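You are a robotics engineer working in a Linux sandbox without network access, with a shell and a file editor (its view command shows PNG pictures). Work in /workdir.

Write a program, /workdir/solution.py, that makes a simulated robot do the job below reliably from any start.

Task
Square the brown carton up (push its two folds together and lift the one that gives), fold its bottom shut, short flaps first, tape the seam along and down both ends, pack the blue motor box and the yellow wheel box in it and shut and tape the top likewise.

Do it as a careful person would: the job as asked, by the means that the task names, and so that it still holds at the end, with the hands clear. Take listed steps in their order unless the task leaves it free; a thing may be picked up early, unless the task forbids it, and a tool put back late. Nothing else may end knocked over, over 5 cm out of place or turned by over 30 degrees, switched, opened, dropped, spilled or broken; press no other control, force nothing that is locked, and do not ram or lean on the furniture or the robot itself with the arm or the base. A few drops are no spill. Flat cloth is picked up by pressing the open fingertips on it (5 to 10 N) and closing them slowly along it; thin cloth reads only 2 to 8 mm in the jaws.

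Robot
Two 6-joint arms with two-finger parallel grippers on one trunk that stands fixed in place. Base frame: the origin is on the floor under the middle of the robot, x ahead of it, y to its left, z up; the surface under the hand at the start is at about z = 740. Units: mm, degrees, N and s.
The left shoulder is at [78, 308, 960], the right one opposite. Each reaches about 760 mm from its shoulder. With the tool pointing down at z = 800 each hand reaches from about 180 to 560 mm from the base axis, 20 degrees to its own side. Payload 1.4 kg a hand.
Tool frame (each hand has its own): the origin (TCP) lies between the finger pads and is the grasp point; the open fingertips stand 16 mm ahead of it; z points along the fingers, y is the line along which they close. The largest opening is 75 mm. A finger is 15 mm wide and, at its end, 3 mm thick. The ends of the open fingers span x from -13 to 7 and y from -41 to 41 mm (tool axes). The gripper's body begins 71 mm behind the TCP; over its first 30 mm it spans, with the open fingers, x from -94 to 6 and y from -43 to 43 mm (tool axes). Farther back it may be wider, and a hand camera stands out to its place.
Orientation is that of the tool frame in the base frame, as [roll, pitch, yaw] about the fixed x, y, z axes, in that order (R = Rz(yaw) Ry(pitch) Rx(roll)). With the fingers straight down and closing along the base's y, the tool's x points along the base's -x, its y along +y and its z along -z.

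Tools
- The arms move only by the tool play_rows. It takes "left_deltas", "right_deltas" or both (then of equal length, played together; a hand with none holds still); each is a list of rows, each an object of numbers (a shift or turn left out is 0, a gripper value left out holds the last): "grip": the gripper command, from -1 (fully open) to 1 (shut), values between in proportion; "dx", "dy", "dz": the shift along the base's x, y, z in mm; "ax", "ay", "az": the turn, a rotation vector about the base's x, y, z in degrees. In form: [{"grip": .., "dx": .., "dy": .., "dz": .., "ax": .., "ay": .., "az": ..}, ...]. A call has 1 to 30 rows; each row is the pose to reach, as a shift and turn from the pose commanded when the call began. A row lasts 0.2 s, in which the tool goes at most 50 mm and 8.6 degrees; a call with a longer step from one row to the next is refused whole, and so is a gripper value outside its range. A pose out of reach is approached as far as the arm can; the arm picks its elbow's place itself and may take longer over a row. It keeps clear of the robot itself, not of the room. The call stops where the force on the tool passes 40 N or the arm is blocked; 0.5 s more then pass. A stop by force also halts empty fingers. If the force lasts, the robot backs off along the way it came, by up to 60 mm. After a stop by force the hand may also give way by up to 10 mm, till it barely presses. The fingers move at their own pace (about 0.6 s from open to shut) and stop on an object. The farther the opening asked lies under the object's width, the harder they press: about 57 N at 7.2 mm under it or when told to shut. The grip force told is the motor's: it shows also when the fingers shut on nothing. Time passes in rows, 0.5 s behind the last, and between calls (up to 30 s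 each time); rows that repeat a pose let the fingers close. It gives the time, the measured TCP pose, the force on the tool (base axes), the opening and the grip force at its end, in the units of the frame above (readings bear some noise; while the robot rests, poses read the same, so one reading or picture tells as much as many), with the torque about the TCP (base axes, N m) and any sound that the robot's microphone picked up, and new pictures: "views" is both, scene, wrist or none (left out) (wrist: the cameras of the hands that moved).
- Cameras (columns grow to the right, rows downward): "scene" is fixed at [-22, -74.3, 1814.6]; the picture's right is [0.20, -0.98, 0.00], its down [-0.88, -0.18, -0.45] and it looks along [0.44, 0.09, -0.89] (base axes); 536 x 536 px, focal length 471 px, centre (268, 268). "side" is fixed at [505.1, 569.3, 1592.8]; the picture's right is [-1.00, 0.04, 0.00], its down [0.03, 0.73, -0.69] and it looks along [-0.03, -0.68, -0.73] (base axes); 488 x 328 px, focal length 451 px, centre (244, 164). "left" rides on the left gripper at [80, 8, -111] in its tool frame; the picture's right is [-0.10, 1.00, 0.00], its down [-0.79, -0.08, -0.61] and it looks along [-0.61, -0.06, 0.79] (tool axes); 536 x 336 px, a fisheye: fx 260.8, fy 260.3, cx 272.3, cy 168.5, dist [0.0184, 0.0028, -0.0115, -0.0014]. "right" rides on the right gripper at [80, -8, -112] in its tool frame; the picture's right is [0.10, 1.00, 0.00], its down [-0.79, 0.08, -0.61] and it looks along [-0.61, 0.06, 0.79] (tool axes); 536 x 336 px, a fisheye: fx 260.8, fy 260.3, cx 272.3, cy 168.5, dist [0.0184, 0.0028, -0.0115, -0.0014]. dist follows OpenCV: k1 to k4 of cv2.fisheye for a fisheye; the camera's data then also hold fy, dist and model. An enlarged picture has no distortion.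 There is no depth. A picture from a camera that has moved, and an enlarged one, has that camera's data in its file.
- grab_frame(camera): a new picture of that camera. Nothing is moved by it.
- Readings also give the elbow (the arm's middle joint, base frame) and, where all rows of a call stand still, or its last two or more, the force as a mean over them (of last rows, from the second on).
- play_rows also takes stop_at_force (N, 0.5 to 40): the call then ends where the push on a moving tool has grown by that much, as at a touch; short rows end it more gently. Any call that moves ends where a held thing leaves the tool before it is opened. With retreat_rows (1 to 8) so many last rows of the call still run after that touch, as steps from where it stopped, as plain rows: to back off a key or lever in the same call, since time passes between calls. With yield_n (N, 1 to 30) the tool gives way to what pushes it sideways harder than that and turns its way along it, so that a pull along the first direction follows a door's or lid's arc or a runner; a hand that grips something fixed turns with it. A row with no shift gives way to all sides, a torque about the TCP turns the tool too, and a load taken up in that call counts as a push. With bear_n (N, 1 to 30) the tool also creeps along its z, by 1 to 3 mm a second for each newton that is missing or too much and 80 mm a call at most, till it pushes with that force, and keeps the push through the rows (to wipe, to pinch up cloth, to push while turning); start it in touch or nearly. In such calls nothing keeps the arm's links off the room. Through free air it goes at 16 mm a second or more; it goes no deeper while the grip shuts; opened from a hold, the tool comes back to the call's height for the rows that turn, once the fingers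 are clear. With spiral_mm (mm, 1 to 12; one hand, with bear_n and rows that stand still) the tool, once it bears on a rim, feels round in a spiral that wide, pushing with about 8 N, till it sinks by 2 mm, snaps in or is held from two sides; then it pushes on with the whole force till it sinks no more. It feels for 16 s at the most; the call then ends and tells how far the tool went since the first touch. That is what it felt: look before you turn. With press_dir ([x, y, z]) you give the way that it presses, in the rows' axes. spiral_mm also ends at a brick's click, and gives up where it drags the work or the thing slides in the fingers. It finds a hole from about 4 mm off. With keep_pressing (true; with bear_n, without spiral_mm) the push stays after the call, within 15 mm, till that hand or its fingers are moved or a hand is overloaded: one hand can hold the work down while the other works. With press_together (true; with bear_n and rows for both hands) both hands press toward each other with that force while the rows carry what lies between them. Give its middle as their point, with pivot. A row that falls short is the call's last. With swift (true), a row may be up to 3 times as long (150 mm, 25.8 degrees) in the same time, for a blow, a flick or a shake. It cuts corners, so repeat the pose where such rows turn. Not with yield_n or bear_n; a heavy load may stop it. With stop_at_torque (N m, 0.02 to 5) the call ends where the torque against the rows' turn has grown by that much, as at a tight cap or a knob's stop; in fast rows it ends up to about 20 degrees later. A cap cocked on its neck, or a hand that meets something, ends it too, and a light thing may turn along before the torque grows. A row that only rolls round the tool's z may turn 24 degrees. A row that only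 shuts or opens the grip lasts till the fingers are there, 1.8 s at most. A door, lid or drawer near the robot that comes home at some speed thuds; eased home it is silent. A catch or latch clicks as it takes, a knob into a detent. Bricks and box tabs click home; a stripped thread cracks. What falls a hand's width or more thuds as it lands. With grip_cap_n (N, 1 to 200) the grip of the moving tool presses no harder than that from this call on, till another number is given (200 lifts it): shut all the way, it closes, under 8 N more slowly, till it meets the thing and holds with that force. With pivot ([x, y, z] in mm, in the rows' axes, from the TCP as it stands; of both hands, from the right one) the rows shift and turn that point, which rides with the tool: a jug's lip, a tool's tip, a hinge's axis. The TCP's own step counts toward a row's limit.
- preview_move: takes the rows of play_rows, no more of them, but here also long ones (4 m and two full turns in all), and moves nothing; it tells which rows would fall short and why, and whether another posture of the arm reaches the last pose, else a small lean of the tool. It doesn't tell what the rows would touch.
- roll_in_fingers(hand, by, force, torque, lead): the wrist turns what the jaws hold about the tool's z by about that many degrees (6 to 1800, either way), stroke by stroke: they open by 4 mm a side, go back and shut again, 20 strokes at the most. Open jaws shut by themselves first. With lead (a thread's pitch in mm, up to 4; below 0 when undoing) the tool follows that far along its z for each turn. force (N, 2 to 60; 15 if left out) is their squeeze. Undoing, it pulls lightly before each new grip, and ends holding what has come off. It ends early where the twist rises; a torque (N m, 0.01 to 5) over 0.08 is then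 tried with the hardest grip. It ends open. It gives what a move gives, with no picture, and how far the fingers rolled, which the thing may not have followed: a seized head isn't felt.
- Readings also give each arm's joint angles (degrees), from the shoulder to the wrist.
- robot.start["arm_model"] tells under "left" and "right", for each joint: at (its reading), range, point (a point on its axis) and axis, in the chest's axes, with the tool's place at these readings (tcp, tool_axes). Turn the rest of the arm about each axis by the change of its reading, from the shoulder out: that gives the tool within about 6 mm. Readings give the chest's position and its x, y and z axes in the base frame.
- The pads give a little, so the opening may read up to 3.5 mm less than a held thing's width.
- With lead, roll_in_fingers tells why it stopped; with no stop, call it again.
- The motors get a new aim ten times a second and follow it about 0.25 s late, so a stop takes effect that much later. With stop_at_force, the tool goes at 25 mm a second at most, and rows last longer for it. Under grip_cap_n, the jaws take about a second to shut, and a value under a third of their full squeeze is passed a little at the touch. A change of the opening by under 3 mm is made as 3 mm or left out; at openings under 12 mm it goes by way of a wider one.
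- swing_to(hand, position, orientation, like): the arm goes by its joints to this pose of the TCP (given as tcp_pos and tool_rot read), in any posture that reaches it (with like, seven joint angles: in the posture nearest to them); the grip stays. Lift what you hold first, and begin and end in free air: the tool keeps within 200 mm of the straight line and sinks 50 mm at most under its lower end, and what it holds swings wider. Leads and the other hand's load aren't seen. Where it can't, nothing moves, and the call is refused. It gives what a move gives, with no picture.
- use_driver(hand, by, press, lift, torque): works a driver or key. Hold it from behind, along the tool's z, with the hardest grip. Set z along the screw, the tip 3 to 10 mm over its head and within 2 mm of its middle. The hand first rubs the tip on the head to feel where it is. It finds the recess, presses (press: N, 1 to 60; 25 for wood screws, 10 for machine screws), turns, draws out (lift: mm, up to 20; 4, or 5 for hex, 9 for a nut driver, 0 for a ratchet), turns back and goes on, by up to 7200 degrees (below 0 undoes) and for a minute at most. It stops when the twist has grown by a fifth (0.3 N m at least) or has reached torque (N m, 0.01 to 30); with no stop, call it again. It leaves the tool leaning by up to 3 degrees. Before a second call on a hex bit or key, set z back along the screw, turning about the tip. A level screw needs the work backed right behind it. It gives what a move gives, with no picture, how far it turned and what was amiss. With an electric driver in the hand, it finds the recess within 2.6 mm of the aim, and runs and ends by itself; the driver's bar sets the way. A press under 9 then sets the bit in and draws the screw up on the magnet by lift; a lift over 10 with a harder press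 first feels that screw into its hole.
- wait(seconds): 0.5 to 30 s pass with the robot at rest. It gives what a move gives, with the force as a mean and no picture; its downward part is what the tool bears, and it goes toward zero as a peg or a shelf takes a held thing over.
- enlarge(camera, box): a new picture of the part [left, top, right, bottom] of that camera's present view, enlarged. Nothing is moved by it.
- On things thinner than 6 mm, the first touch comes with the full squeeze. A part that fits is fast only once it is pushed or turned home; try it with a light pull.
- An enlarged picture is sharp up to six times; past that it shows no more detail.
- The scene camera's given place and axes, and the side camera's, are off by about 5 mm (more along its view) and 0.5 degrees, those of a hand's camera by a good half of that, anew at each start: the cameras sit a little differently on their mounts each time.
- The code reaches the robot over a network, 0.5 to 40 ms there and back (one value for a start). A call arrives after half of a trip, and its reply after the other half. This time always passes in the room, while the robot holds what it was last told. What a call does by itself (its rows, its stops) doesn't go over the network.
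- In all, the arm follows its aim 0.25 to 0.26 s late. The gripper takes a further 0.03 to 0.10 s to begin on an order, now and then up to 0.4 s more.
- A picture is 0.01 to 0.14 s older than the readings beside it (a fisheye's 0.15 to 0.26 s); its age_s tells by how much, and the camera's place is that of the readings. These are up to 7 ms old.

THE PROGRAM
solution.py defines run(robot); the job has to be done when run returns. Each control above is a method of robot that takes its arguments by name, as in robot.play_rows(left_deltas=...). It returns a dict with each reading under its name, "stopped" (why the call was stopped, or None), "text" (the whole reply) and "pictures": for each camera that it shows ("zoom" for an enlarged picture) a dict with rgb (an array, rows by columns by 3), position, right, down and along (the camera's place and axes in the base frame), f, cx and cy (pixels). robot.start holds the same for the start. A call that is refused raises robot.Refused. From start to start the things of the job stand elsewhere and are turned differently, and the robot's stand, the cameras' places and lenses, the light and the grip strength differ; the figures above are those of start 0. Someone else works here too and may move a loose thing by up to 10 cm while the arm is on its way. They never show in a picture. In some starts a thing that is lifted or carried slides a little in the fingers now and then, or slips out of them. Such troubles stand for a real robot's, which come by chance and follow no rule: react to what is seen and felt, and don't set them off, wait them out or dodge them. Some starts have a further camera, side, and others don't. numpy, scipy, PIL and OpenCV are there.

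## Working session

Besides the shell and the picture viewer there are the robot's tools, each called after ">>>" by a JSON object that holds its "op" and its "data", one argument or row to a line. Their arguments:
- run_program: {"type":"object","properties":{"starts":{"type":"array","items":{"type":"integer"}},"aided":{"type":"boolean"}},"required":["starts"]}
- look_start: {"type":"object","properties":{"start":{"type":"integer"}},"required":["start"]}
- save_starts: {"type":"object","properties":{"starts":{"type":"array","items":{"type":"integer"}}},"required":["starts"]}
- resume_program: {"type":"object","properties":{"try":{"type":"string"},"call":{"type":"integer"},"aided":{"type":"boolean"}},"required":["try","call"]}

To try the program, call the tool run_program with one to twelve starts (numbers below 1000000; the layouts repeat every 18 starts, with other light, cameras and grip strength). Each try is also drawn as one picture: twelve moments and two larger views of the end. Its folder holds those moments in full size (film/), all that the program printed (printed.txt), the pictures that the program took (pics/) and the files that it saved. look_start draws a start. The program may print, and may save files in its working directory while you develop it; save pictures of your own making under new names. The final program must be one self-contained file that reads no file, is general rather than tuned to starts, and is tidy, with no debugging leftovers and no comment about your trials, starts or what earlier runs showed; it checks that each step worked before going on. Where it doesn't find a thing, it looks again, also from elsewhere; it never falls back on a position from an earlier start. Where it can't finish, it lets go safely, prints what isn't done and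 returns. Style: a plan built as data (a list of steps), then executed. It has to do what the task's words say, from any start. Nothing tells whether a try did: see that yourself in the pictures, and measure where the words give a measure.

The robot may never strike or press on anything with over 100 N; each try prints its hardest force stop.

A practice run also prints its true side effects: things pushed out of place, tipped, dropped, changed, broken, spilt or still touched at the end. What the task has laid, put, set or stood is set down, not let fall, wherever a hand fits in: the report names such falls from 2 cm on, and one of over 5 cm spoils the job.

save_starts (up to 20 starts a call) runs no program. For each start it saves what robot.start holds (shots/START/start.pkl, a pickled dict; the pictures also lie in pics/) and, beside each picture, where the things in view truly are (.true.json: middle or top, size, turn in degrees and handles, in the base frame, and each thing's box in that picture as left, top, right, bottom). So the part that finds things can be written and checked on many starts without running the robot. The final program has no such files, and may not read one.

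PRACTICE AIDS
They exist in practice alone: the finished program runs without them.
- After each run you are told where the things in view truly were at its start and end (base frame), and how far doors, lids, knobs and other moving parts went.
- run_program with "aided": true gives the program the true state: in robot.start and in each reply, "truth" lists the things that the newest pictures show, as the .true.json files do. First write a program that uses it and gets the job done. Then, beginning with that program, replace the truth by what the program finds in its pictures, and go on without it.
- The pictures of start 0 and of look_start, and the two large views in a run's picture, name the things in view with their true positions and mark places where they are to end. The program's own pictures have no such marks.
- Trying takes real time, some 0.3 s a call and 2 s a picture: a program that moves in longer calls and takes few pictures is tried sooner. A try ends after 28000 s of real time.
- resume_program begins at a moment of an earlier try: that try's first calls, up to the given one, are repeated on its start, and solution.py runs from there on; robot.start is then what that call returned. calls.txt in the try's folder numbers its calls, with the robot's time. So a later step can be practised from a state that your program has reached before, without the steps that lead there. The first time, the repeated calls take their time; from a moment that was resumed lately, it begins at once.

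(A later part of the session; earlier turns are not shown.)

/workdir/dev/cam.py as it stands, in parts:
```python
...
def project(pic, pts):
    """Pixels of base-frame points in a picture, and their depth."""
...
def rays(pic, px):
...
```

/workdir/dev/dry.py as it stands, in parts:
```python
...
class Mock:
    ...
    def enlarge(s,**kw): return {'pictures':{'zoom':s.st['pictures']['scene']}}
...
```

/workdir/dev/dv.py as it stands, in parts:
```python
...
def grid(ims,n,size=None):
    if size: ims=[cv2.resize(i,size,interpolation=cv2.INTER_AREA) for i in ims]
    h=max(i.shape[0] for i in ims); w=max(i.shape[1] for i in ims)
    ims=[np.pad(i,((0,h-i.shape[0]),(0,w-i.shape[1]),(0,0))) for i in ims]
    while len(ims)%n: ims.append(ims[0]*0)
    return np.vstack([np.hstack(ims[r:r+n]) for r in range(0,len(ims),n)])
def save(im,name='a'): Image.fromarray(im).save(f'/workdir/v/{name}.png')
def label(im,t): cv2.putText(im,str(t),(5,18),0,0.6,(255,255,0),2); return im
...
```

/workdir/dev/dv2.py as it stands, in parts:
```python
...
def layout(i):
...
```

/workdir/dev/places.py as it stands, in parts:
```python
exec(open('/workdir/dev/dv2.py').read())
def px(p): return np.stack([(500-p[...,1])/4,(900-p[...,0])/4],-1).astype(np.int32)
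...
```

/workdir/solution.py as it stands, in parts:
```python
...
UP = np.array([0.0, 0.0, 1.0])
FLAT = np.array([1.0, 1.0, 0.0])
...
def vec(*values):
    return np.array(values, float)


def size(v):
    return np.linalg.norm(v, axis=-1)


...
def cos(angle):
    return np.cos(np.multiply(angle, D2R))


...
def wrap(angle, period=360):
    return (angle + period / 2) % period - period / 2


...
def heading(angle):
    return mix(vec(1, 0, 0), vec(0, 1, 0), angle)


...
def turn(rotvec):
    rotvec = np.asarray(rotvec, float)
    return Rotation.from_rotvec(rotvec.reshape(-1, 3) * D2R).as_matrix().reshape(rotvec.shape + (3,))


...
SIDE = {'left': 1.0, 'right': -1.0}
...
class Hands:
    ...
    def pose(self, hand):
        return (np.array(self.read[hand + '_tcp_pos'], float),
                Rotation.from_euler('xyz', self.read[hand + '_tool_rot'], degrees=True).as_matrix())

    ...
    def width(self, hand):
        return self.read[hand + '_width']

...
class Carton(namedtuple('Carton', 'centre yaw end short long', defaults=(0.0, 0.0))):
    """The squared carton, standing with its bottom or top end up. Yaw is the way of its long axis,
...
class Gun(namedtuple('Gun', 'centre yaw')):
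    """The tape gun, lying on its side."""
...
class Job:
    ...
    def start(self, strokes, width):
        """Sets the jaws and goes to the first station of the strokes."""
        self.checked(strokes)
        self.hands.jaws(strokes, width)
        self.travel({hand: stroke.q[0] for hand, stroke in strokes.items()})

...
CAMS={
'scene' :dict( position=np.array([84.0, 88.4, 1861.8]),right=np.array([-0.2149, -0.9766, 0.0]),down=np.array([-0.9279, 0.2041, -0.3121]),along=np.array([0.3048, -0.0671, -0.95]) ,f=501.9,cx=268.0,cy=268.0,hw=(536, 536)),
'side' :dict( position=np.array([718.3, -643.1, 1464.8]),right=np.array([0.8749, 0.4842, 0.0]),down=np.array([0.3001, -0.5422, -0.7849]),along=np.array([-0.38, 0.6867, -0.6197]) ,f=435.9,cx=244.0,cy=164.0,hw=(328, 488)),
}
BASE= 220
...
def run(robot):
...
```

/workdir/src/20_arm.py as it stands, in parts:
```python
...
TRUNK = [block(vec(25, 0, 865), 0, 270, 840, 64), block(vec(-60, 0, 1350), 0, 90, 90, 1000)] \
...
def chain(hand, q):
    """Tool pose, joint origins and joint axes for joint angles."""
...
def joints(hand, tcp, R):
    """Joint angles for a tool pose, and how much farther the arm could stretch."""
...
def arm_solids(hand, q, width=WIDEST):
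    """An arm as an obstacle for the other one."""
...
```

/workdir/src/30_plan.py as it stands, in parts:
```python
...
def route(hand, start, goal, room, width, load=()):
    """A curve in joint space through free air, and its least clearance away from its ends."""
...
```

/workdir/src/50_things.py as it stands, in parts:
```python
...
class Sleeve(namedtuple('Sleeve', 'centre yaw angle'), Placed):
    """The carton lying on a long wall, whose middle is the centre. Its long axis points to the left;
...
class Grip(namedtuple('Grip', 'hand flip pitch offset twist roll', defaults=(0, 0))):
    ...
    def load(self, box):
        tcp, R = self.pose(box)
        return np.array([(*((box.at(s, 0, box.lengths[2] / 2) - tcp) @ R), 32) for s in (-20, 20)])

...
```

```bash
cd /workdir; cat > dev/head.py <<'E'
# ===== dev =====
import json,traceback,time as _t
from PIL import Image
np.set_printoptions(precision=0,suppress=True,linewidth=170)
def enc(x):
    if isinstance(x,tuple) and hasattr(x,'_fields'): return {'NT':type(x).__name__,'v':[enc(v) for v in x]}
    if isinstance(x,np.ndarray): return {'A':x.tolist()}
    if isinstance(x,dict): return {'D':[[k,enc(v)] for k,v in x.items()]}
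    if isinstance(x,tuple): return {'T':[enc(v) for v in x]}
    if isinstance(x,list): return [enc(v) for v in x]
    if isinstance(x,np.generic): return x.item()
    if x is None or isinstance(x,(int,float,str,bool)): return x
    return None
def dec(x):
    if isinstance(x,list): return [dec(v) for v in x]
    if not isinstance(x,dict): return x
    if 'NT' in x: return globals()[x['NT']](*dec(x['v']))
    if 'A' in x: return np.array(x['A'])
    if 'D' in x: return {k:dec(v) for k,v in x['D']}
    return tuple(dec(x['T']))
class Count:
    def __init__(s,r): s.r=r; s.n=BASE; s.start=r.start; s.Refused=getattr(r,'Refused',Exception); s.T={}; s.all={}; s.tr(r.start)
    def tr(s,r):
        if r.get('pictures') and r.get('truth') is not None:
            s.T={t['name']:t for t in r['truth']}; s.all.update(s.T)
            with open('truth.jsonl','a') as f: f.write(json.dumps([s.n,list(r['pictures']),r['truth'],{h:[r.get(h+k) for k in('_tcp_pos','_tool_rot','_width')] for h in SIDE}])+'\n')
    def __getattr__(s,k):
        f=getattr(s.r,k)
        def g(**kw):
            s.n+=1; r=f(**kw); s.tr(r); return r
        return g
def true_carton(T,prior):
    P=lambda n:vec(*T['brown carton'+n]['centre'])
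    ang=[T[k]['now'] for k in('brown carton left wall','brown carton right wall') if k in T] or [180-T[k]['now'] for k in ('brown carton back wall',) if k in T]
    if not ang: return None
    ang=ang[0]; ins=T.get('brown carton inside')
    y=(T.get('brown carton') or ins or {'yaw':prior.yaw})['yaw']; yaw=prior.yaw+wrap(y-prior.yaw,180); a=heading(yaw)
    if isinstance(prior,Sleeve):
        for n,off in (('',0),(' left wall',-120+85*cos(ang)),(' back wall',170*cos(ang)),(' right wall',120+85*cos(ang))):
            if 'brown carton'+n in T: return Sleeve(P(n)*FLAT+a*off,yaw,ang)
    pairs=[(P(u)+P(v))/2 for u,v in(('',' back wall'),(' left wall',' right wall')) if 'brown carton'+u in T and 'brown carton'+v in T]
    c=pairs[0]*FLAT if pairs else vec(*ins['top'][:2],0)
    f=lambda ns:np.mean([T[k]['now'] for k in (f'brown carton {n} {prior.end} flap' for n in ns) if k in T] or [-1])
    return Carton(c,yaw,prior.end,f(('left','right')),f(('front','back')))
class TruthEyes:
    def __init__(s,hands): s.h=hands; s.r=hands.robot
    def survey(s):
        s.r.grab_frame(camera='scene')
        p=np.array(s.r.start['right_tcp_pos']+s.r.start['left_tcp_pos']); L=min(LAYOUTS,key=lambda l:size(vec(*l[0])-p))
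        return tuple(dec(L[1])[k] for k in (0,1,3,2))
    def carton(s,prior):
        s.r.grab_frame(camera='scene'); c=true_carton(s.r.T,prior)
        print(f'  [{s.r.n}] saw',tuple(np.round(v) if not isinstance(v,str) else v for v in c)[0][:2],[round(float(v)) for v in c[1:] if not isinstance(v,str)],angles(s.r.T)); return c
    def unmoved(s,prior):
        s.r.grab_frame(camera='scene'); c=true_carton(s.r.T,prior)
        ok=c is None or size(c.centre-prior.centre)<10 and abs(c.yaw-prior.yaw)<4
        if not ok: print('  MOVED',c)
        return ok
    def box(s,name,prior,hand):
        s.r.grab_frame(camera=hand); t=s.r.T.get(name)
        if not t: print('  box unseen'); return prior
        b=prior._replace(centre=vec(*t['centre'][:2],0),yaw=prior.yaw+wrap(t['yaw']-prior.yaw,180))
        if size(b.centre-prior.centre)>8 or abs(b.yaw-prior.yaw)>5 or t['tilt']: print('  box off',b.centre-prior.centre,round(b.yaw-prior.yaw),t['tilt'])
        return b
    def gun(s,prior):
        s.r.grab_frame(camera='right'); t=s.r.T.get('red tape gun')
        if not t: print('  gun unseen'); return prior
        g=Gun(vec(*t['centre'][:2],0),prior.yaw+wrap(t['yaw']-prior.yaw))
        if size(g.centre-prior.centre)>8 or abs(g.yaw-prior.yaw)>5 or t['tilt']: print('  gun off',g.centre-prior.centre,round(g.yaw-prior.yaw),t['tilt'])
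        return g
if TRUTH: Eyes=TruthEyes
def angles(T):
    g=lambda *ns:'/'.join('%d'%T[k]['now'] if k in T else '-' for k in('brown carton '+n for n in ns))
    return f"w {g('left wall','right wall')} B {g('left bottom flap','right bottom flap','front bottom flap','back bottom flap')} T {g('left top flap','right top flap','front top flap','back top flap')}"
class Dev(Job):
    def __init__(s,robot):
        s.r=Count(robot); super().__init__(s.r); s.k=0; s.S=[]; s.loud=True
        if STATE:
            d=dec(STATE); s.hands.told=d.pop('told'); s.eyes.__dict__.update(d.pop('eyes_',{})); s.__dict__.update(d)
    def keep(s,step):
        d={k:v for k,v in s.__dict__.items() if k not in('r','hands','eyes','k','S','loud')}; d['told']=s.hands.told; d['step']=step
        d['eyes_']={k:v for k,v in s.eyes.__dict__.items() if k not in('h','r','hands','robot') and enc(v) is not None}
        s.S.append((s.r.n,enc(d))); json.dump(s.S,open('state.json','w'))
    def log(s,*a): print('  ',*a)
    def st(s,tag,hs=SIDE):
        if not s.loud: return
        o=f'  [{s.r.n}] {tag}'
        for h in hs:
            p,R=s.hands.pose(h); c=s.hands.told[h]
            o+=f" |{h[0]} p{p} e{p-c[0]} F{np.array(s.hands.read[h+'_contact_force'])} w{s.hands.width(h):.0f}"
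        print(o,s.hands.heard)
    def peek(s,sz=500,cams=('scene',)):
        if not s.loud: return
        at=s.carton.centre+UP*840
        for cam in cams:
            c=CAMS.get(cam) or s.r.start['pictures'].get(cam)
            if not c: continue
            d=at-c['position']; z=d@c['along']; px=np.array([c['cx']+c['f']*(d@c['right'])/z,c['cy']+c['f']*(d@c['down'])/z])
            H,W=c.get('hw') or c['rgb'].shape[:2]; hs=min(sz/2*c['f']/z,H/2-1); px=np.clip(px,[hs,hs],[W-hs,H-hs])
            p=s.r.enlarge(camera=cam,box=[int(px[0]-hs),int(px[1]-hs),int(px[0]+hs),int(px[1]+hs)])['pictures']['zoom']
            s.k+=1; Image.fromarray(p['rgb']).save(f'x{s.k:02d}_{cam[:2]}.png')
        c=true_carton(s.r.T,s.carton)
        if c is not None: print(f'     x{s.k}',c.centre[:2],round(c.yaw),angles(s.r.T),s.r.T.get('brown carton',{}).get('tilt',''))
    def steps(s,last,loud=()):
        for k in range(getattr(s,'step',0),last):
            title,f,*a=PLAN[k]; s.keep(k); s.loud=k in loud; print(f'[{s.r.n}] {k} {title}')
            try: getattr(s,f.__name__)(*a)
            except Trouble as e: print('TROUBLE',e,traceback.format_exc().split('\n')[-8:-2:2]); s.loud=True; s.st('now'); s.peek(); return
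        s.keep(last); print(f'[{s.r.n}] end')
E
cat > dev/mk2.sh <<'E'
#!/bin/bash
# mk2.sh EXP [RUN CALL]: solution.py = src/*.py + dev/head.py + dev/EXP.py ; env TRUTH=0 for real eyes
cd /workdir
python3 - <<Q > /tmp/cams.py
import pickle,json,glob,os
state=None; call=int('0$3'); cams={}
if '$2':
    d=glob.glob('runs/$2_*')[0]; i=int(d.split('start')[1])
    state=[e for e in json.load(open(d+'/state.json')) if e[0]==call][-1][1]
    for c in ('scene','side'):
        for f in sorted(glob.glob(d+f'/pics/*{c}.json'))[:1]+glob.glob(f'shots/{i}/pics/*{c}.json')[:1]:
            cams.setdefault(c,json.load(open(f)))
print('CAMS={')
for c,p in cams.items():
    print(repr(c),':dict(',','.join(f"{k}=np.array({p[k]})" for k in ('position','right','down','along')),f",f={p['f']},cx={p['cx']},cy={p['cy']},hw={(int(2*p['cy']),int(2*p['cx']))}),")
print('}')
print('BASE=',call); print('STATE=',state); print('TRUTH=${TRUTH:-1}'); print('LAYOUTS=',json.load(open('dev/layouts.json')))
Q
cat src/*.py /tmp/cams.py dev/head.py > solution.py
if [ -f dev/$1.py ]; then cat dev/$1.py >> solution.py; else echo "def run(robot): Dev(robot).steps($1)" >> solution.py; fi
E
python3 - <<'E'
exec(open('/workdir/dev/dv2.py').read())
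h=open('/workdir/dev/head.py').read(); exec(h[h.index('def enc'):h.index('def dec')])
json.dump([(start(i)['right_tcp_pos']+start(i)['left_tcp_pos'],enc(layout(i))) for i in range(18)],open('/workdir/dev/layouts.json','w'))
E
cat > dev/dry2.py <<'E'
import sys,pickle,os,time
src=open('/workdir/solution.py').read(); os.chdir('/tmp'); exec(src)
class Mock:
    def __init__(s,i):
        s.start=pickle.load(open(f'/workdir/shots/{i}/start.pkl','rb')); s.st={k:v for k,v in s.start.items() if k!='pictures'}
        if STATE:
            for h,c in dec(STATE)['told'].items(): s.st[h+'_tcp_pos']=c[0]; s.st[h+'_tool_rot']=Rotation.from_matrix(np.array(c[1])).as_euler('xyz',degrees=True)
            s.start=dict(s.st)
    def play_rows(s,**kw):
        for h in SIDE:
            if h+'_deltas' in kw:
                r=kw[h+'_deltas'][-1]
                s.st[h+'_tcp_pos']=np.array(s.st[h+'_tcp_pos'])+[r[k] for k in('dx','dy','dz')]
                s.st[h+'_tool_rot']=Rotation.from_matrix(turn([r[k] for k in('ax','ay','az')])@Rotation.from_euler('xyz',s.st[h+'_tool_rot'],degrees=True).as_matrix()).as_euler('xyz',degrees=True)
                if 'grip' in r: s.st[h+'_width']={25:50,200:23}.get(kw.get('grip_cap_n'),37.5*(1-r['grip']))
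        return {**s.st,'stopped':None,'text':'heard: snap rip'}
    def wait(s,**kw): return {**s.st,'stopped':None,'text':''}
    def grab_frame(s,camera): return s.st
class Eyes(TruthEyes):
    def carton(s,p): return p
    def unmoved(s,p): return True
    def box(s,n,p,h): return p
    def gun(s,p): return p
Dev.peek=Dev.st=lambda *a,**k:None
for i in eval(sys.argv[1] if len(sys.argv)>1 else '[9]'):
    print('=== start',i); t=time.time(); run(Mock(i)); print('dry ok %.0f s'%(time.time()-t))
E
bash dev/mk2.sh 15; python3 dev/dry2.py "[9,0]" | grep -v ' h '
```

```text
=== start 9
[0] 0 find the things
   W [450. -10.] 139 O [420. 110.] 98
[3] 1 clear the work place
[3] 2 bring the flat carton within reach
   margins {'l': (38, 1), 'r': (32, 0)}
[9] 3 square the carton up
   margins {'l': (24, 2), 'r': (18, 3)}
[31] 4 stand it with its bottom up
   margins {'l': (10, 12), 'r': (11, 8)}
[41] 5 fold the short bottom flaps
   margins {'l': (2, 28), 'r': (2, 26)}
[50] 6 fold the long bottom flaps
   margins {'l': (12, 5), 'r': (11, 10)}
   margins {'l': (10, 13), 'r': (12, 3)}
[64] 7 tape the bottom
   margins {'r': (14, 2)}
   margins {'r': (25, 0)}
   margins {'l': (53, 1)}
   margins {'r': (42, 9)}
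[98] 8 turn the carton over
   margins {'l': (14, 3), 'r': (11, 9)}
   margins {'l': (11, 5), 'r': (11, 5)}
[113] 9 pack the blue motor box
   margins {'l': (5, 24)}
   pack blue motor box ('left', 0, -8, -14, 0, 0)
   margins {'l': (1, 177)}
[126] 10 pack the yellow wheel box
   margins {'l': (14, 2)}
   pack yellow wheel box ('left', 180, 0, 0, 0, 0)
   margins {'l': (3, 39)}
[136] 11 fold the short top flaps
   margins {'l': (13, 3), 'r': (2, 27)}
[145] 12 fold the long top flaps
   margins {'l': (11, 6), 'r': (10, 10)}
   margins {'l': (53, 1), 'r': (12, 4)}
   margins {'l': (11, 7)}
[167] 13 tape the top
   margins {'r': (25, 0)}
   margins {'l': (47, 1)}
   margins {'r': (26, 9)}
[194] 14 put the tape gun back
   margins {'r': (14, 2)}
[202] end
dry ok 16 s
=== start 0
[0] 0 find the things
   W [495. -85.] 135 O [ 465. -100.] 75
[3] 1 clear the work place
   margins {'r': (6, 14)}
   hop yellow wheel box ('right', 0, -45, 0, 0, 0) [ 425. -575.] 113
   margins {'l': (11, 7)}
   hop blue motor box ('left', 180, -54, 0, 0, -14) [550.  75.] -25
   margins {'r': (10, 7)}
   hop blue motor box ('right', 180, -45, 0, 0, -14) [ 250. -700.] -35
[34] 2 bring the flat carton within reach
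   margins {'l': (12, 3), 'r': (20, 1)}
[41] 3 square the carton up
   margins {'l': (12, 1), 'r': (13, 3)}
[63] 4 stand it with its bottom up
   margins {'l': (10, 7), 'r': (11, 9)}
[72] 5 fold the short bottom flaps
   margins {'l': (0, 85), 'r': (2, 26)}
[81] 6 fold the long bottom flaps
   margins {'l': (14, 3), 'r': (9, 14)}
   margins {'l': (7, 32), 'r': (12, 4)}
[95] 7 tape the bottom
   margins {'r': (30, 2)}
   margins {'r': (35, 1)}
   margins {'l': (55, 1)}
   margins {'r': (42, 10)}
[131] 8 turn the carton over
   margins {'l': (14, 3), 'r': (9, 14)}
   margins {'l': (9, 5), 'r': (11, 7)}
[146] 9 pack the blue motor box
   margins {'r': (12, 2)}
   pack blue motor box ('right', 180, -8, 0, 0, 0)
   margins {'r': (4, 29)}
[159] 10 pack the yellow wheel box
   margins {'r': (13, 1)}
   pack yellow wheel box ('right', 0, -8, 0, 0, 0)
   margins {'r': (14, 2)}
[169] 11 fold the short top flaps
   margins {'l': (9, 8), 'r': (2, 27)}
[178] 12 fold the long top flaps
   margins {'l': (13, 3), 'r': (8, 15)}
   margins {'l': (52, 1), 'r': (12, 4)}
   margins {'l': (11, 10)}
[200] 13 tape the top
   margins {'r': (35, 1)}
   margins {'l': (47, 1)}
   margins {'r': (36, 10)}
[229] 14 put the tape gun back
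   margins {'r': (24, 2)}
[237] end
dry ok 17 s
```

```bash
cd /workdir; bash dev/mk2.sh "15,loud=(3,)"
```

```text
(no output)
```

>>> {"op": "run_program", "data": {
  "starts": [9],
  "aided": true
}}

```text
start 9: the program crashed; ended at 2 s after 1 calls; force stops 0; side effects: none; picture: runs/052_start9/film.png
truly, at the start (base frame, mm): blue motor box middle [545.0, 365.0, 764.0], turned -132.0 degrees; brown carton inside top [385.0, 85.0, 828.0], turned -90.0 degrees; yellow wheel box middle [311.0, 380.0, 760.0], turned 75.0 degrees; red tape gun middle [454.0, -346.0, 769.0], turned 10.0 degrees; brown carton right bottom flap middle [340.0, -120.0, 745.0], turned to -0.0 degrees (shut 90.0, open 0.0); brown carton right wall middle [430.0, -120.0, 745.0], turned to 2.0 degrees (shut 90.0, open 0.0); brown carton back bottom flap middle [336.0, -85.0, 752.0], turned to 0.0 degrees (shut 90.0, open 0.0); brown carton back wall middle [430.0, -85.0, 752.0], turned to 178.0 degrees (shut 90.0, open 0.0); brown carton right top flap middle [520.0, -120.0, 745.0], turned to -0.0 degrees (shut 90.0, open 0.0); brown carton back top flap middle [524.0, -85.0, 752.0], turned to 0.0 degrees (shut 90.0, open 0.0)
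truly, at the end (base frame, mm): blue motor box middle [545.0, 365.0, 764.0], turned -132.0 degrees; brown carton inside top [385.0, 85.0, 828.0], turned -90.0 degrees; yellow wheel box middle [311.0, 380.0, 760.0], turned 75.0 degrees; red tape gun middle [454.0, -346.0, 769.0], turned 10.0 degrees; brown carton right bottom flap middle [340.0, -120.0, 745.0], turned to -0.0 degrees (shut 90.0, open 0.0); brown carton right wall middle [430.0, -120.0, 745.0], turned to 2.0 degrees (shut 90.0, open 0.0); brown carton back bottom flap middle [336.0, -85.0, 752.0], turned to 0.0 degrees (shut 90.0, open 0.0); brown carton back wall middle [430.0, -85.0, 752.0], turned to 178.0 degrees (shut 90.0, open 0.0); brown carton right top flap middle [520.0, -120.0, 745.0], turned to -0.0 degrees (shut 90.0, open 0.0); brown carton back top flap middle [524.0, -85.0, 752.0], turned to 0.0 degrees (shut 90.0, open 0.0)
truly, parts that move: brown carton right bottom flap turns from 90 (shut) to 0 (open) degrees: -0 at the start, -0 to -0 on the way, -0 at the end; brown carton right wall turns from 90 (shut) to 0 (open) degrees: 2 at the start, 2 to 2 on the way, 2 at the end; brown carton back bottom flap turns from 90 (shut) to 0 (open) degrees: 0 at the start, 0 to 0 on the way, 0 at the end; brown carton back wall turns from 90 (shut) to 0 (open) degrees: 178 at the start, 178 to 178 on the way, 178 at the end; brown carton right top flap turns from 90 (shut) to 0 (open) degrees: -0 at the start, -0 to -0 on the way, -0 at the end; brown carton back top flap turns from 90 (shut) to 0 (open) degrees: 0 at the start, 0 to 0 on the way, 0 at the end
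[0] 0 find the things
TROUBLE stopped in row 6 (left hand): the arm was blocked (forearm on something outside); the commanded pose is now the measured one ['    ~~~~~~~~~~~~^^^^^^^^^^^^^^^^^^^^^^^^^^^^^', '    self.send({hand: poses[1:] + poses[-1:] * rest for hand, poses in rows.items()})', '  File "solution.py", line 341, in send']
  [1] now |l p[139. 540. 965.] e[0. 0. 0.] F[-11.  -6.  -4.] w75 |r p[ 310. -369.  960.] e[0. 0. 0.] F[ 0.  0. -0.] w75 
Traceback (most recent call last):
  File "solution.py", line 1428, in steps
    try: getattr(s,f.__name__)(*a)
         ~~~~~~~~~~~~~~~~~~~~~^^^^
  File "solution.py", line 999, in survey
    self.withdraw()
    ~~~~~~~~~~~~~^^
  File "solution.py", line 964, in withdraw
    self.travel({hand: REST for hand in hands}, least=-60)
    ~~~~~~~~~~~^^^^^^^^^^^^^^^^^^^^^^^^^^^^^^^^^^^^^^^^^^^
  File "solution.py", line 961, in travel
    hands.follow({hand: path[2::2]}, pace=35)
    ~~~~~~~~~~~~^^^^^^^^^^^^^^^^^^^^^^^^^^^^^
  File "solution.py", line 356, in follow
    self.send({hand: poses[1:] + poses[-1:] * rest for hand, poses in rows.items()})
    ~~~~~~~~~^^^^^^^^^^^^^^^^^^^^^^^^^^^^^^^^^^^^^^^^^^^^^^^^^^^^^^^^^^^^^^^^^^^^^^^
  File "solution.py", line 341, in send
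    raise Trouble(reply['stopped'] or 'a pose was out of reach')
<run_path>.Trouble: stopped in row 6 (left hand): the arm was blocked (forearm on something outside); the commanded pose is now the measured one

During handling of the above exception, another exception occurred:

Traceback (most recent call last):
  File "solution.py", line 1431, in run
    def run(robot): Dev(robot).steps(15,loud=(3,))
                    ~~~~~~~~~~~~~~~~^^^^^^^^^^^^^^
  File "solution.py", line 1429, in steps
    except Trouble as e: print('TROUBLE',e,traceback.format_exc().split('\n')[-8:-2:2]); s.loud=True; s.st('now'); s.peek(); return
                                                                                                                   ~~~~~~^^
  File "solution.py", line 1415, in peek
    at=s.carton.centre+UP*840
       ^^^^^^^^^^^^^^^
AttributeError: 'NoneType' object has no attribute 'centre'
```

View /workdir/runs/052_start9/film.png

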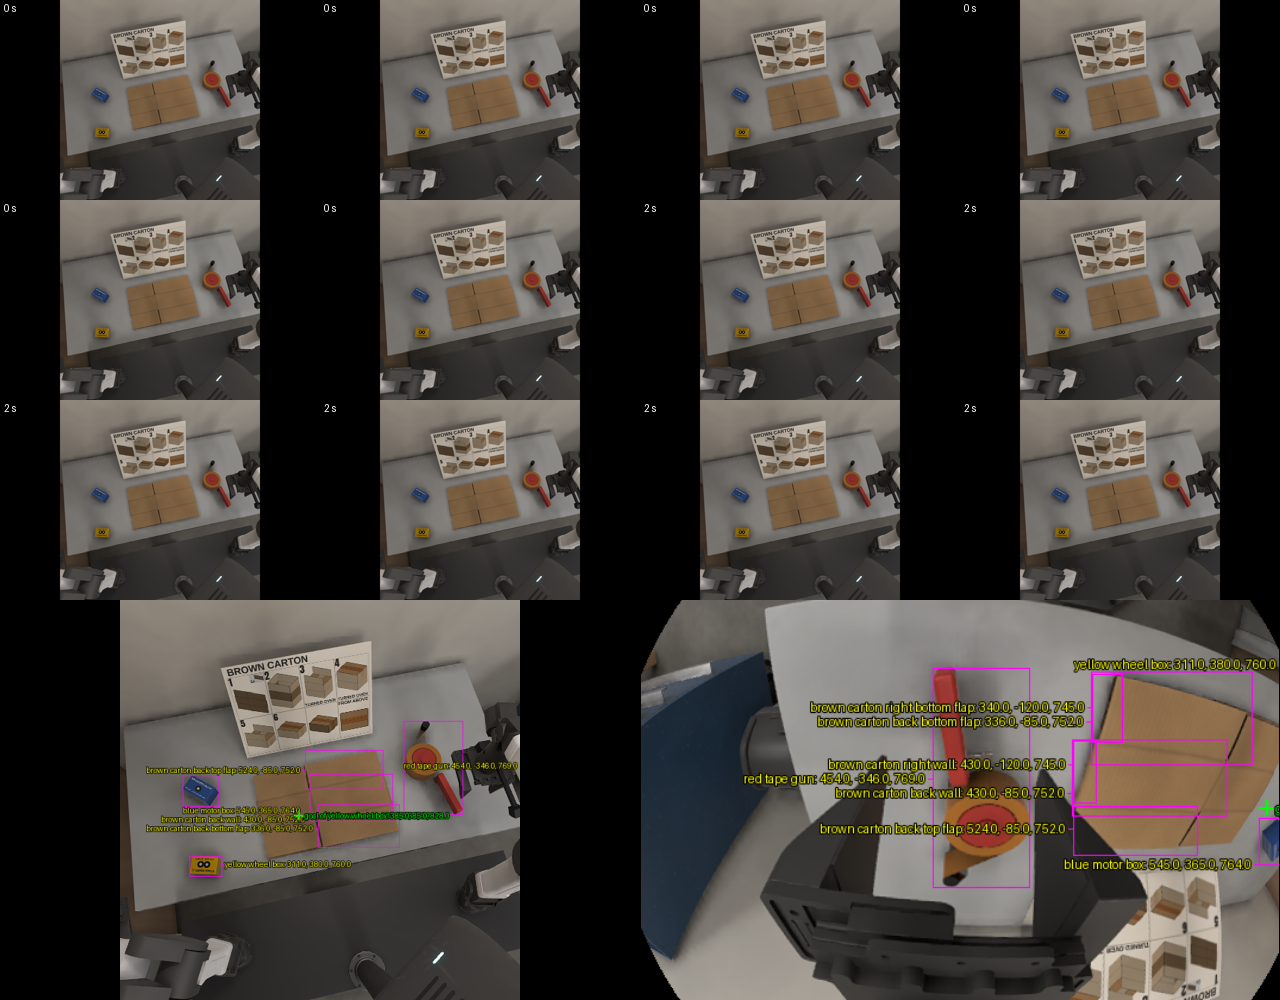

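```bash
cd /workdir; cat runs/052_start9/calls.txt | cut -c1-600; python3 - <<'E'
exec(open('/workdir/dev/dv2.py').read())
s=start(9); q=joints('left',np.array(s['left_tcp_pos']),Rotation.from_euler('xyz',s['left_tool_rot'],degrees=True).as_matrix())[0]
print(q,s['left_joint angles'] if 'left_joint angles' in s else [k for k in s])
p,c=route('left',q,REST,TRUNK+arm_solids('right',REST),75); print(c); print(p[::3]); print(chain('left',p[::3]).tcp)
E
```

```text
1 1.7 s play_rows
[-69.8  -1.1 109.7  71.3  90.4 -69.7] [-69.9, -1.1, 0.0, 109.7, 71.4, 90.3, -69.8]
68.1065673828125
[[-69.8  -1.1 109.7  71.3  90.4 -69.7]
 [-66.6  -0.6 108.8  71.6  90.3 -66.5]
 [-63.5  -0.1 107.8  71.8  90.3 -63.4]
 [-60.3   0.4 106.8  72.1  90.2 -60.2]
 [-57.1   0.9 105.8  72.4  90.2 -57. ]
 [-53.9   1.4 104.9  72.6  90.2 -53.9]
 [-50.7   2.  103.9  72.9  90.1 -50.7]
 [-47.5   2.5 102.9  73.2  90.1 -47.5]
 [-44.4   3.  101.9  73.5  90.1 -44.3]
 [-41.2   3.5 101.   73.7  90.  -41.2]
 [-38.    4.  100.   74.   90.  -38. ]]
[[106.5 550.4 962.7]
 [121.7 548.  964.7]
 [136.8 544.6 966.6]
 [152.  540.3 968.5]
 [167.  535.1 970.4]
 [181.8 528.9 972.3]
 [196.4 521.8 974.1]
 [210.6 513.7 975.9]
 [224.6 504.7 977.7]
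 [238.1 494.9 979.4]
 [251.1 484.1 981.1]]
```

```bash
cd /workdir; python3 - <<'E'
exec(open('/workdir/dev/dv2.py').read())
ims=[]
for i in (9,13,7,27):
    P=start(i)['pictures']; print(i,list(P),P['scene']['position'],P.get('side',{}).get('position'))
    for c in ('scene','left','side'):
        im=P[c]['rgb'] if c in P else np.zeros((10,10,3),np.uint8)
        ims.append(label(np.clip(im*1.6,0,255).astype(np.uint8),f'{i} {c}'))
save(grid(ims[:9],3))
E
```

```text
9 ['scene', 'right', 'left', 'side'] [  84.    88.4 1861.8] [ 718.3 -643.1 1464.8]
13 ['scene', 'right', 'left', 'side'] [  67.3  196.9 1839.8] [  25.2 -401.8 1678.1]
7 ['scene', 'right', 'left', 'side'] [ 214.5  -34.  1846.4] [  722.2 -1108.1  2123.1]
27 ['scene', 'right', 'left', 'side'] [ 111.8 -126.3 1774.8] [ 685.  -433.  1643.5]
```

View /workdir/v/a.png

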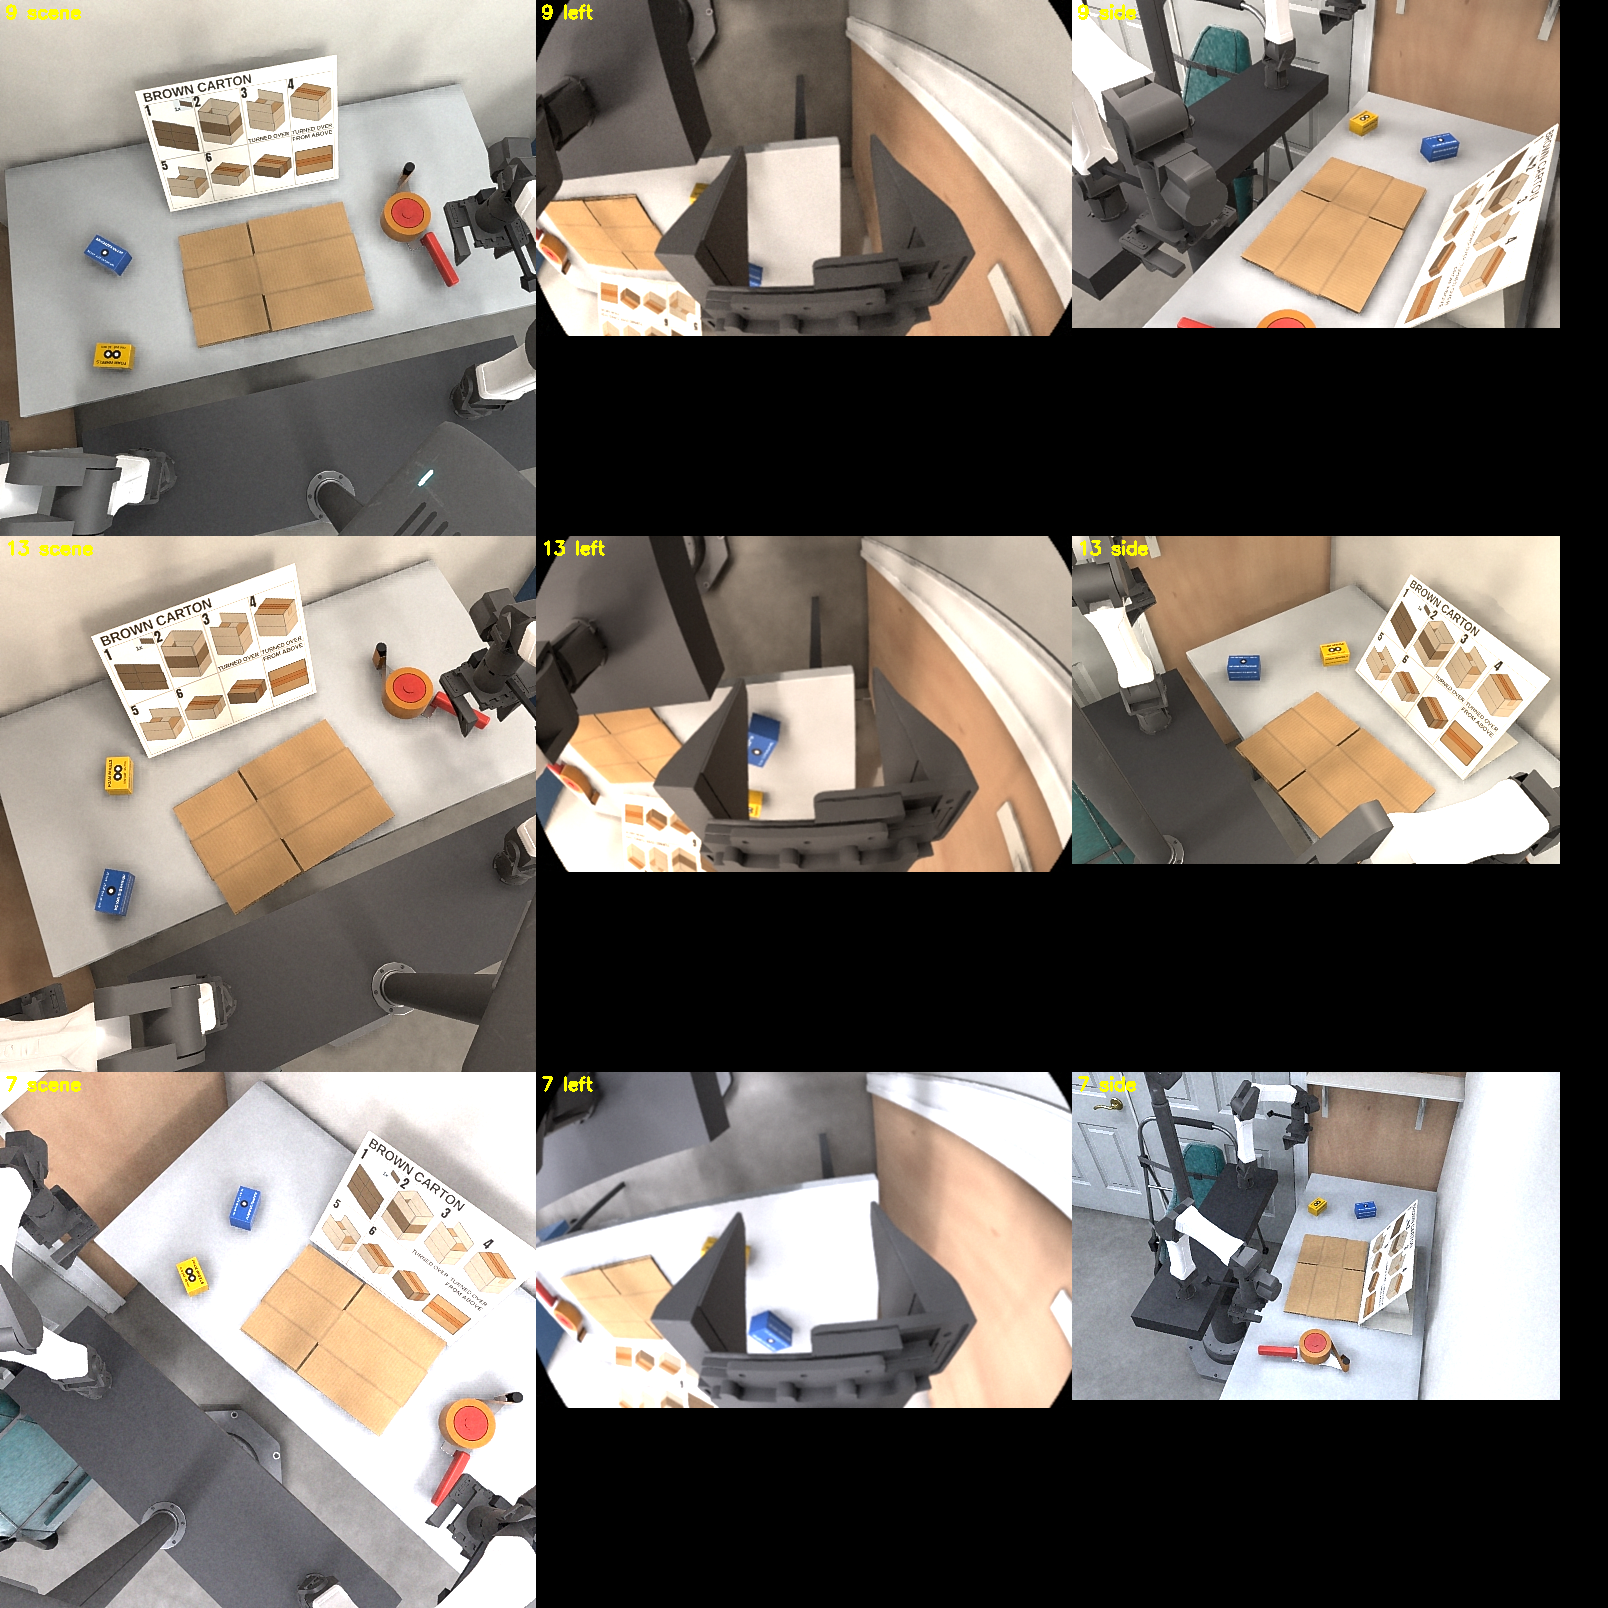

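```bash
cd /workdir; python3 - <<'E'
exec(open('/workdir/dev/dv2.py').read())
ims=[]
for i in range(36):
    P=start(i)['pictures']; b=layout(i)[0]; v=np.cross(UP,b.inward)
    for c in ('side','scene'):
        if c not in P: continue
        for tag,pt in (('L',b.foot+v*500-b.inward*400+UP*1200),('R',b.foot-v*750-b.inward*300+UP*850)):
            px,z=project(P[c],pt[None]); H,W=P[c]['rgb'].shape[:2]
            if z[0]>0 and 30<px[0,0]<W-30 and 20<px[0,1]<H-20: print(i,c,tag,px[0].round(),end='; '); ims.append(label(np.clip(P[c]['rgb']*1.4,0,255).astype(np.uint8),f'{i} {c} {tag}')) if c=='side' else 0
save(grid(ims[:12],4))
E
```

```text
0 side L [ 71. 238.]; 0 side R [414.  27.]; 0 scene L [146.  56.]; 2 side L [145.  20.]; 5 scene L [123. 417.]; 7 side L [244.  28.]; 7 scene L [56. 62.]; 8 side L [148.  33.]; 10 side L [139.  25.]; 11 scene L [ 92. 459.]; 12 side L [127.  22.]; 15 side L [87. 55.]; 18 side L [ 98. 188.]; 18 side R [419.  83.]; 23 side L [132.  68.]; 26 side L [150.  27.]; 26 scene L [120. 459.]; 28 side L [87. 71.]; 30 side L [136.  23.]; 30 scene L [ 56. 277.]; 32 scene L [ 90. 109.]; 33 side L [106.  44.]; 33 scene L [ 31. 367.]; 34 side L [133.  66.]; 35 side L [132.  64.]; 
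```

View /workdir/v/a.png

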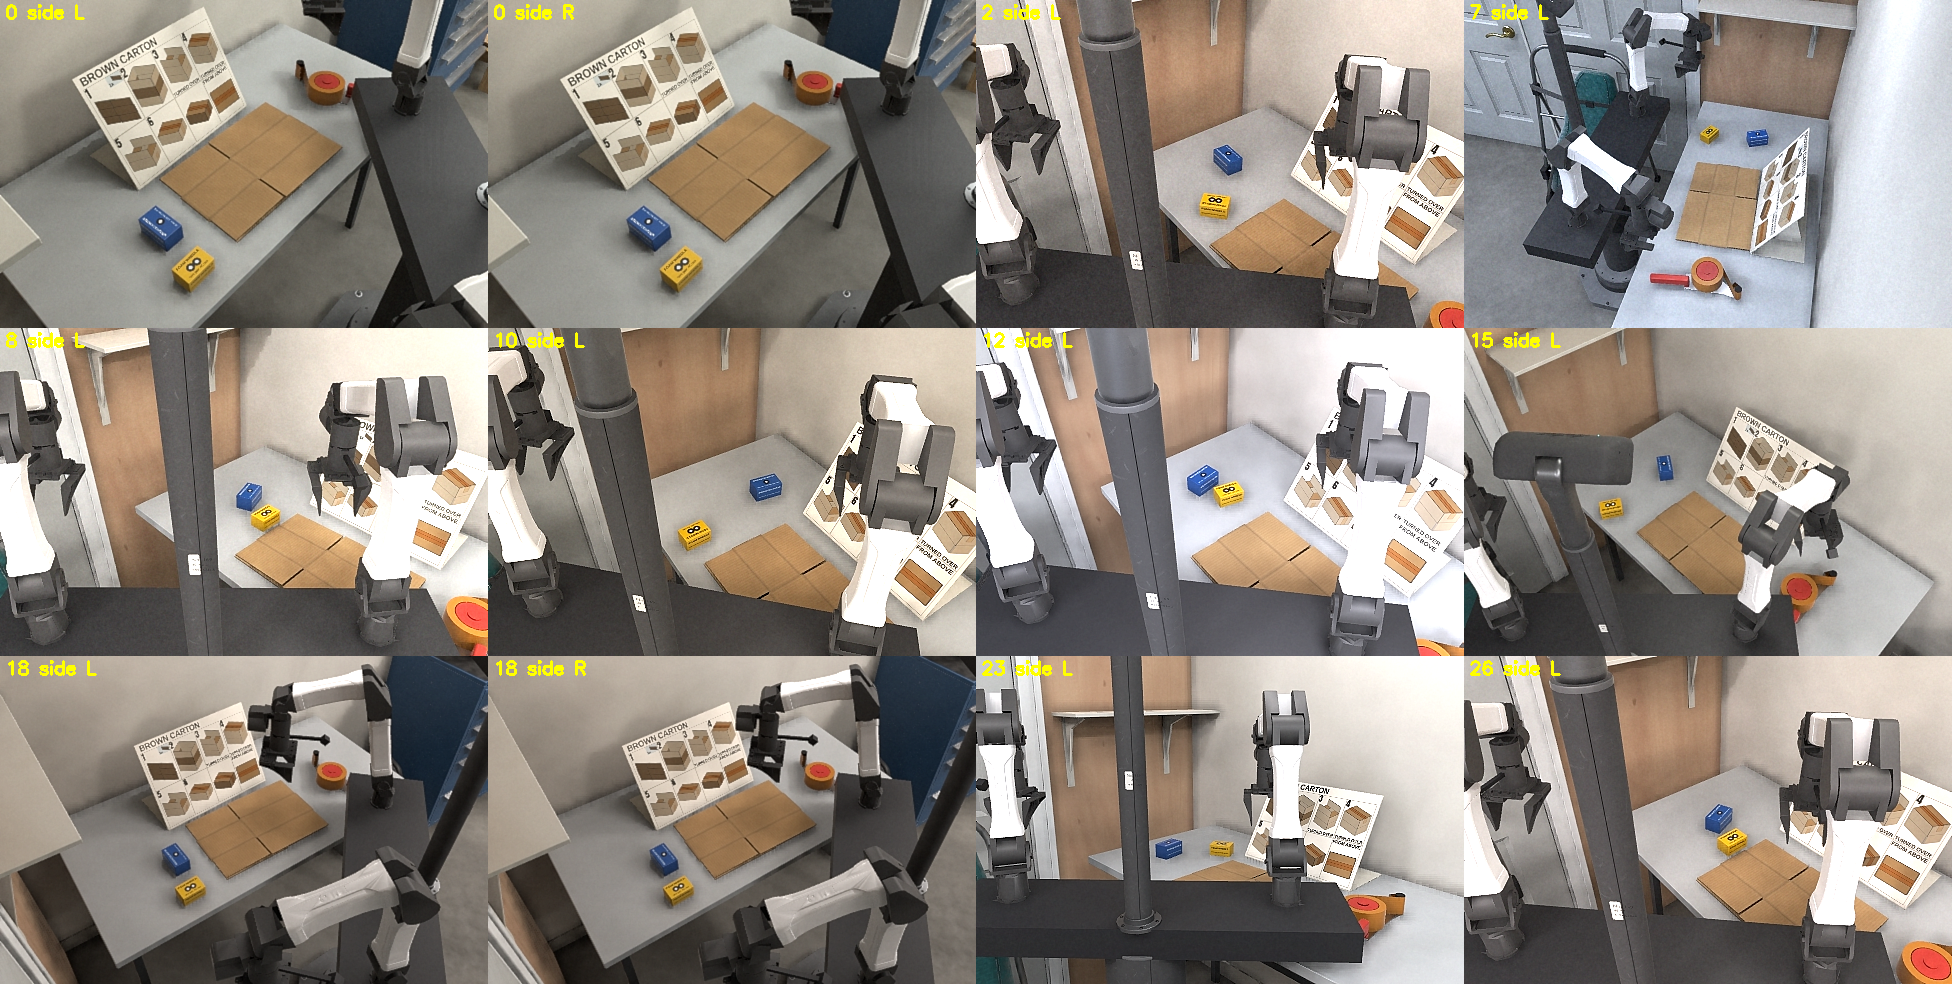

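```bash
cd /workdir; cat > /tmp/t.py <<'E'
exec(open('/workdir/dev/dv2.py').read())
def frame(i): b=layout(i)[0]; return b.foot,np.column_stack([b.inward,np.cross(UP,b.inward),UP])
def tri(obs):
    A=np.zeros((3,3)); y=np.zeros(3)
    for i,c,px in obs:
        p=start(i)['pictures'][c]; o,M=frame(i); d=rays(p,np.array(px,float))@M; q=(p['position']-o)@M; N=np.eye(3)-np.outer(d,d); A+=N; y+=N@q
    return np.linalg.solve(A,y)
print(tri([(0,'side',(41,240)),(18,'side',(81,185)),(23,'side',(101,58)),(15,'side',(61,64)),(8,'side',(125,10))]))
def box(i,c,lo,hi,im,col):
    p=start(i)['pictures'][c]; o,M=frame(i); C=np.array([(a,b,k) for a in (lo[0],hi[0]) for b in (lo[1],hi[1]) for k in (lo[2],hi[2])],float)
    for a in range(8):
        for b in range(a):
            if bin(a^b).count('1')==1:
                L=np.linspace(C[a],C[b],40)@M.T+o; px,z=project(p,L); px=px[z>20]
                if len(px)>1: cv2.polylines(im,[np.clip(px,-3000,3000).astype(np.int32)],False,col,1)
ims=[]
for i,c in ((0,'side'),(18,'side'),(7,'side'),(23,'side'),(9,'right'),(13,'right'),(9,'left'),(3,'right'),(7,'right')):
    im=np.clip(start(i)['pictures'][c]['rgb']*1.4,0,255).astype(np.uint8)
    box(i,c,(-400,-600,739),(200,600,740),im,(0,255,0))
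    for lo,hi in eval(sys.argv[1]): box(i,c,lo,hi,im,(255,0,0))
    ims.append(label(im,f'{i} {c}'))
save(grid(ims,3))
E
python3 /tmp/t.py "[((-480,470,1200),(200,630,1220)),((-700,-1200,0),(-200,-700,1000))]"
```

```text
[-453.2  528.2 1243.5]
```

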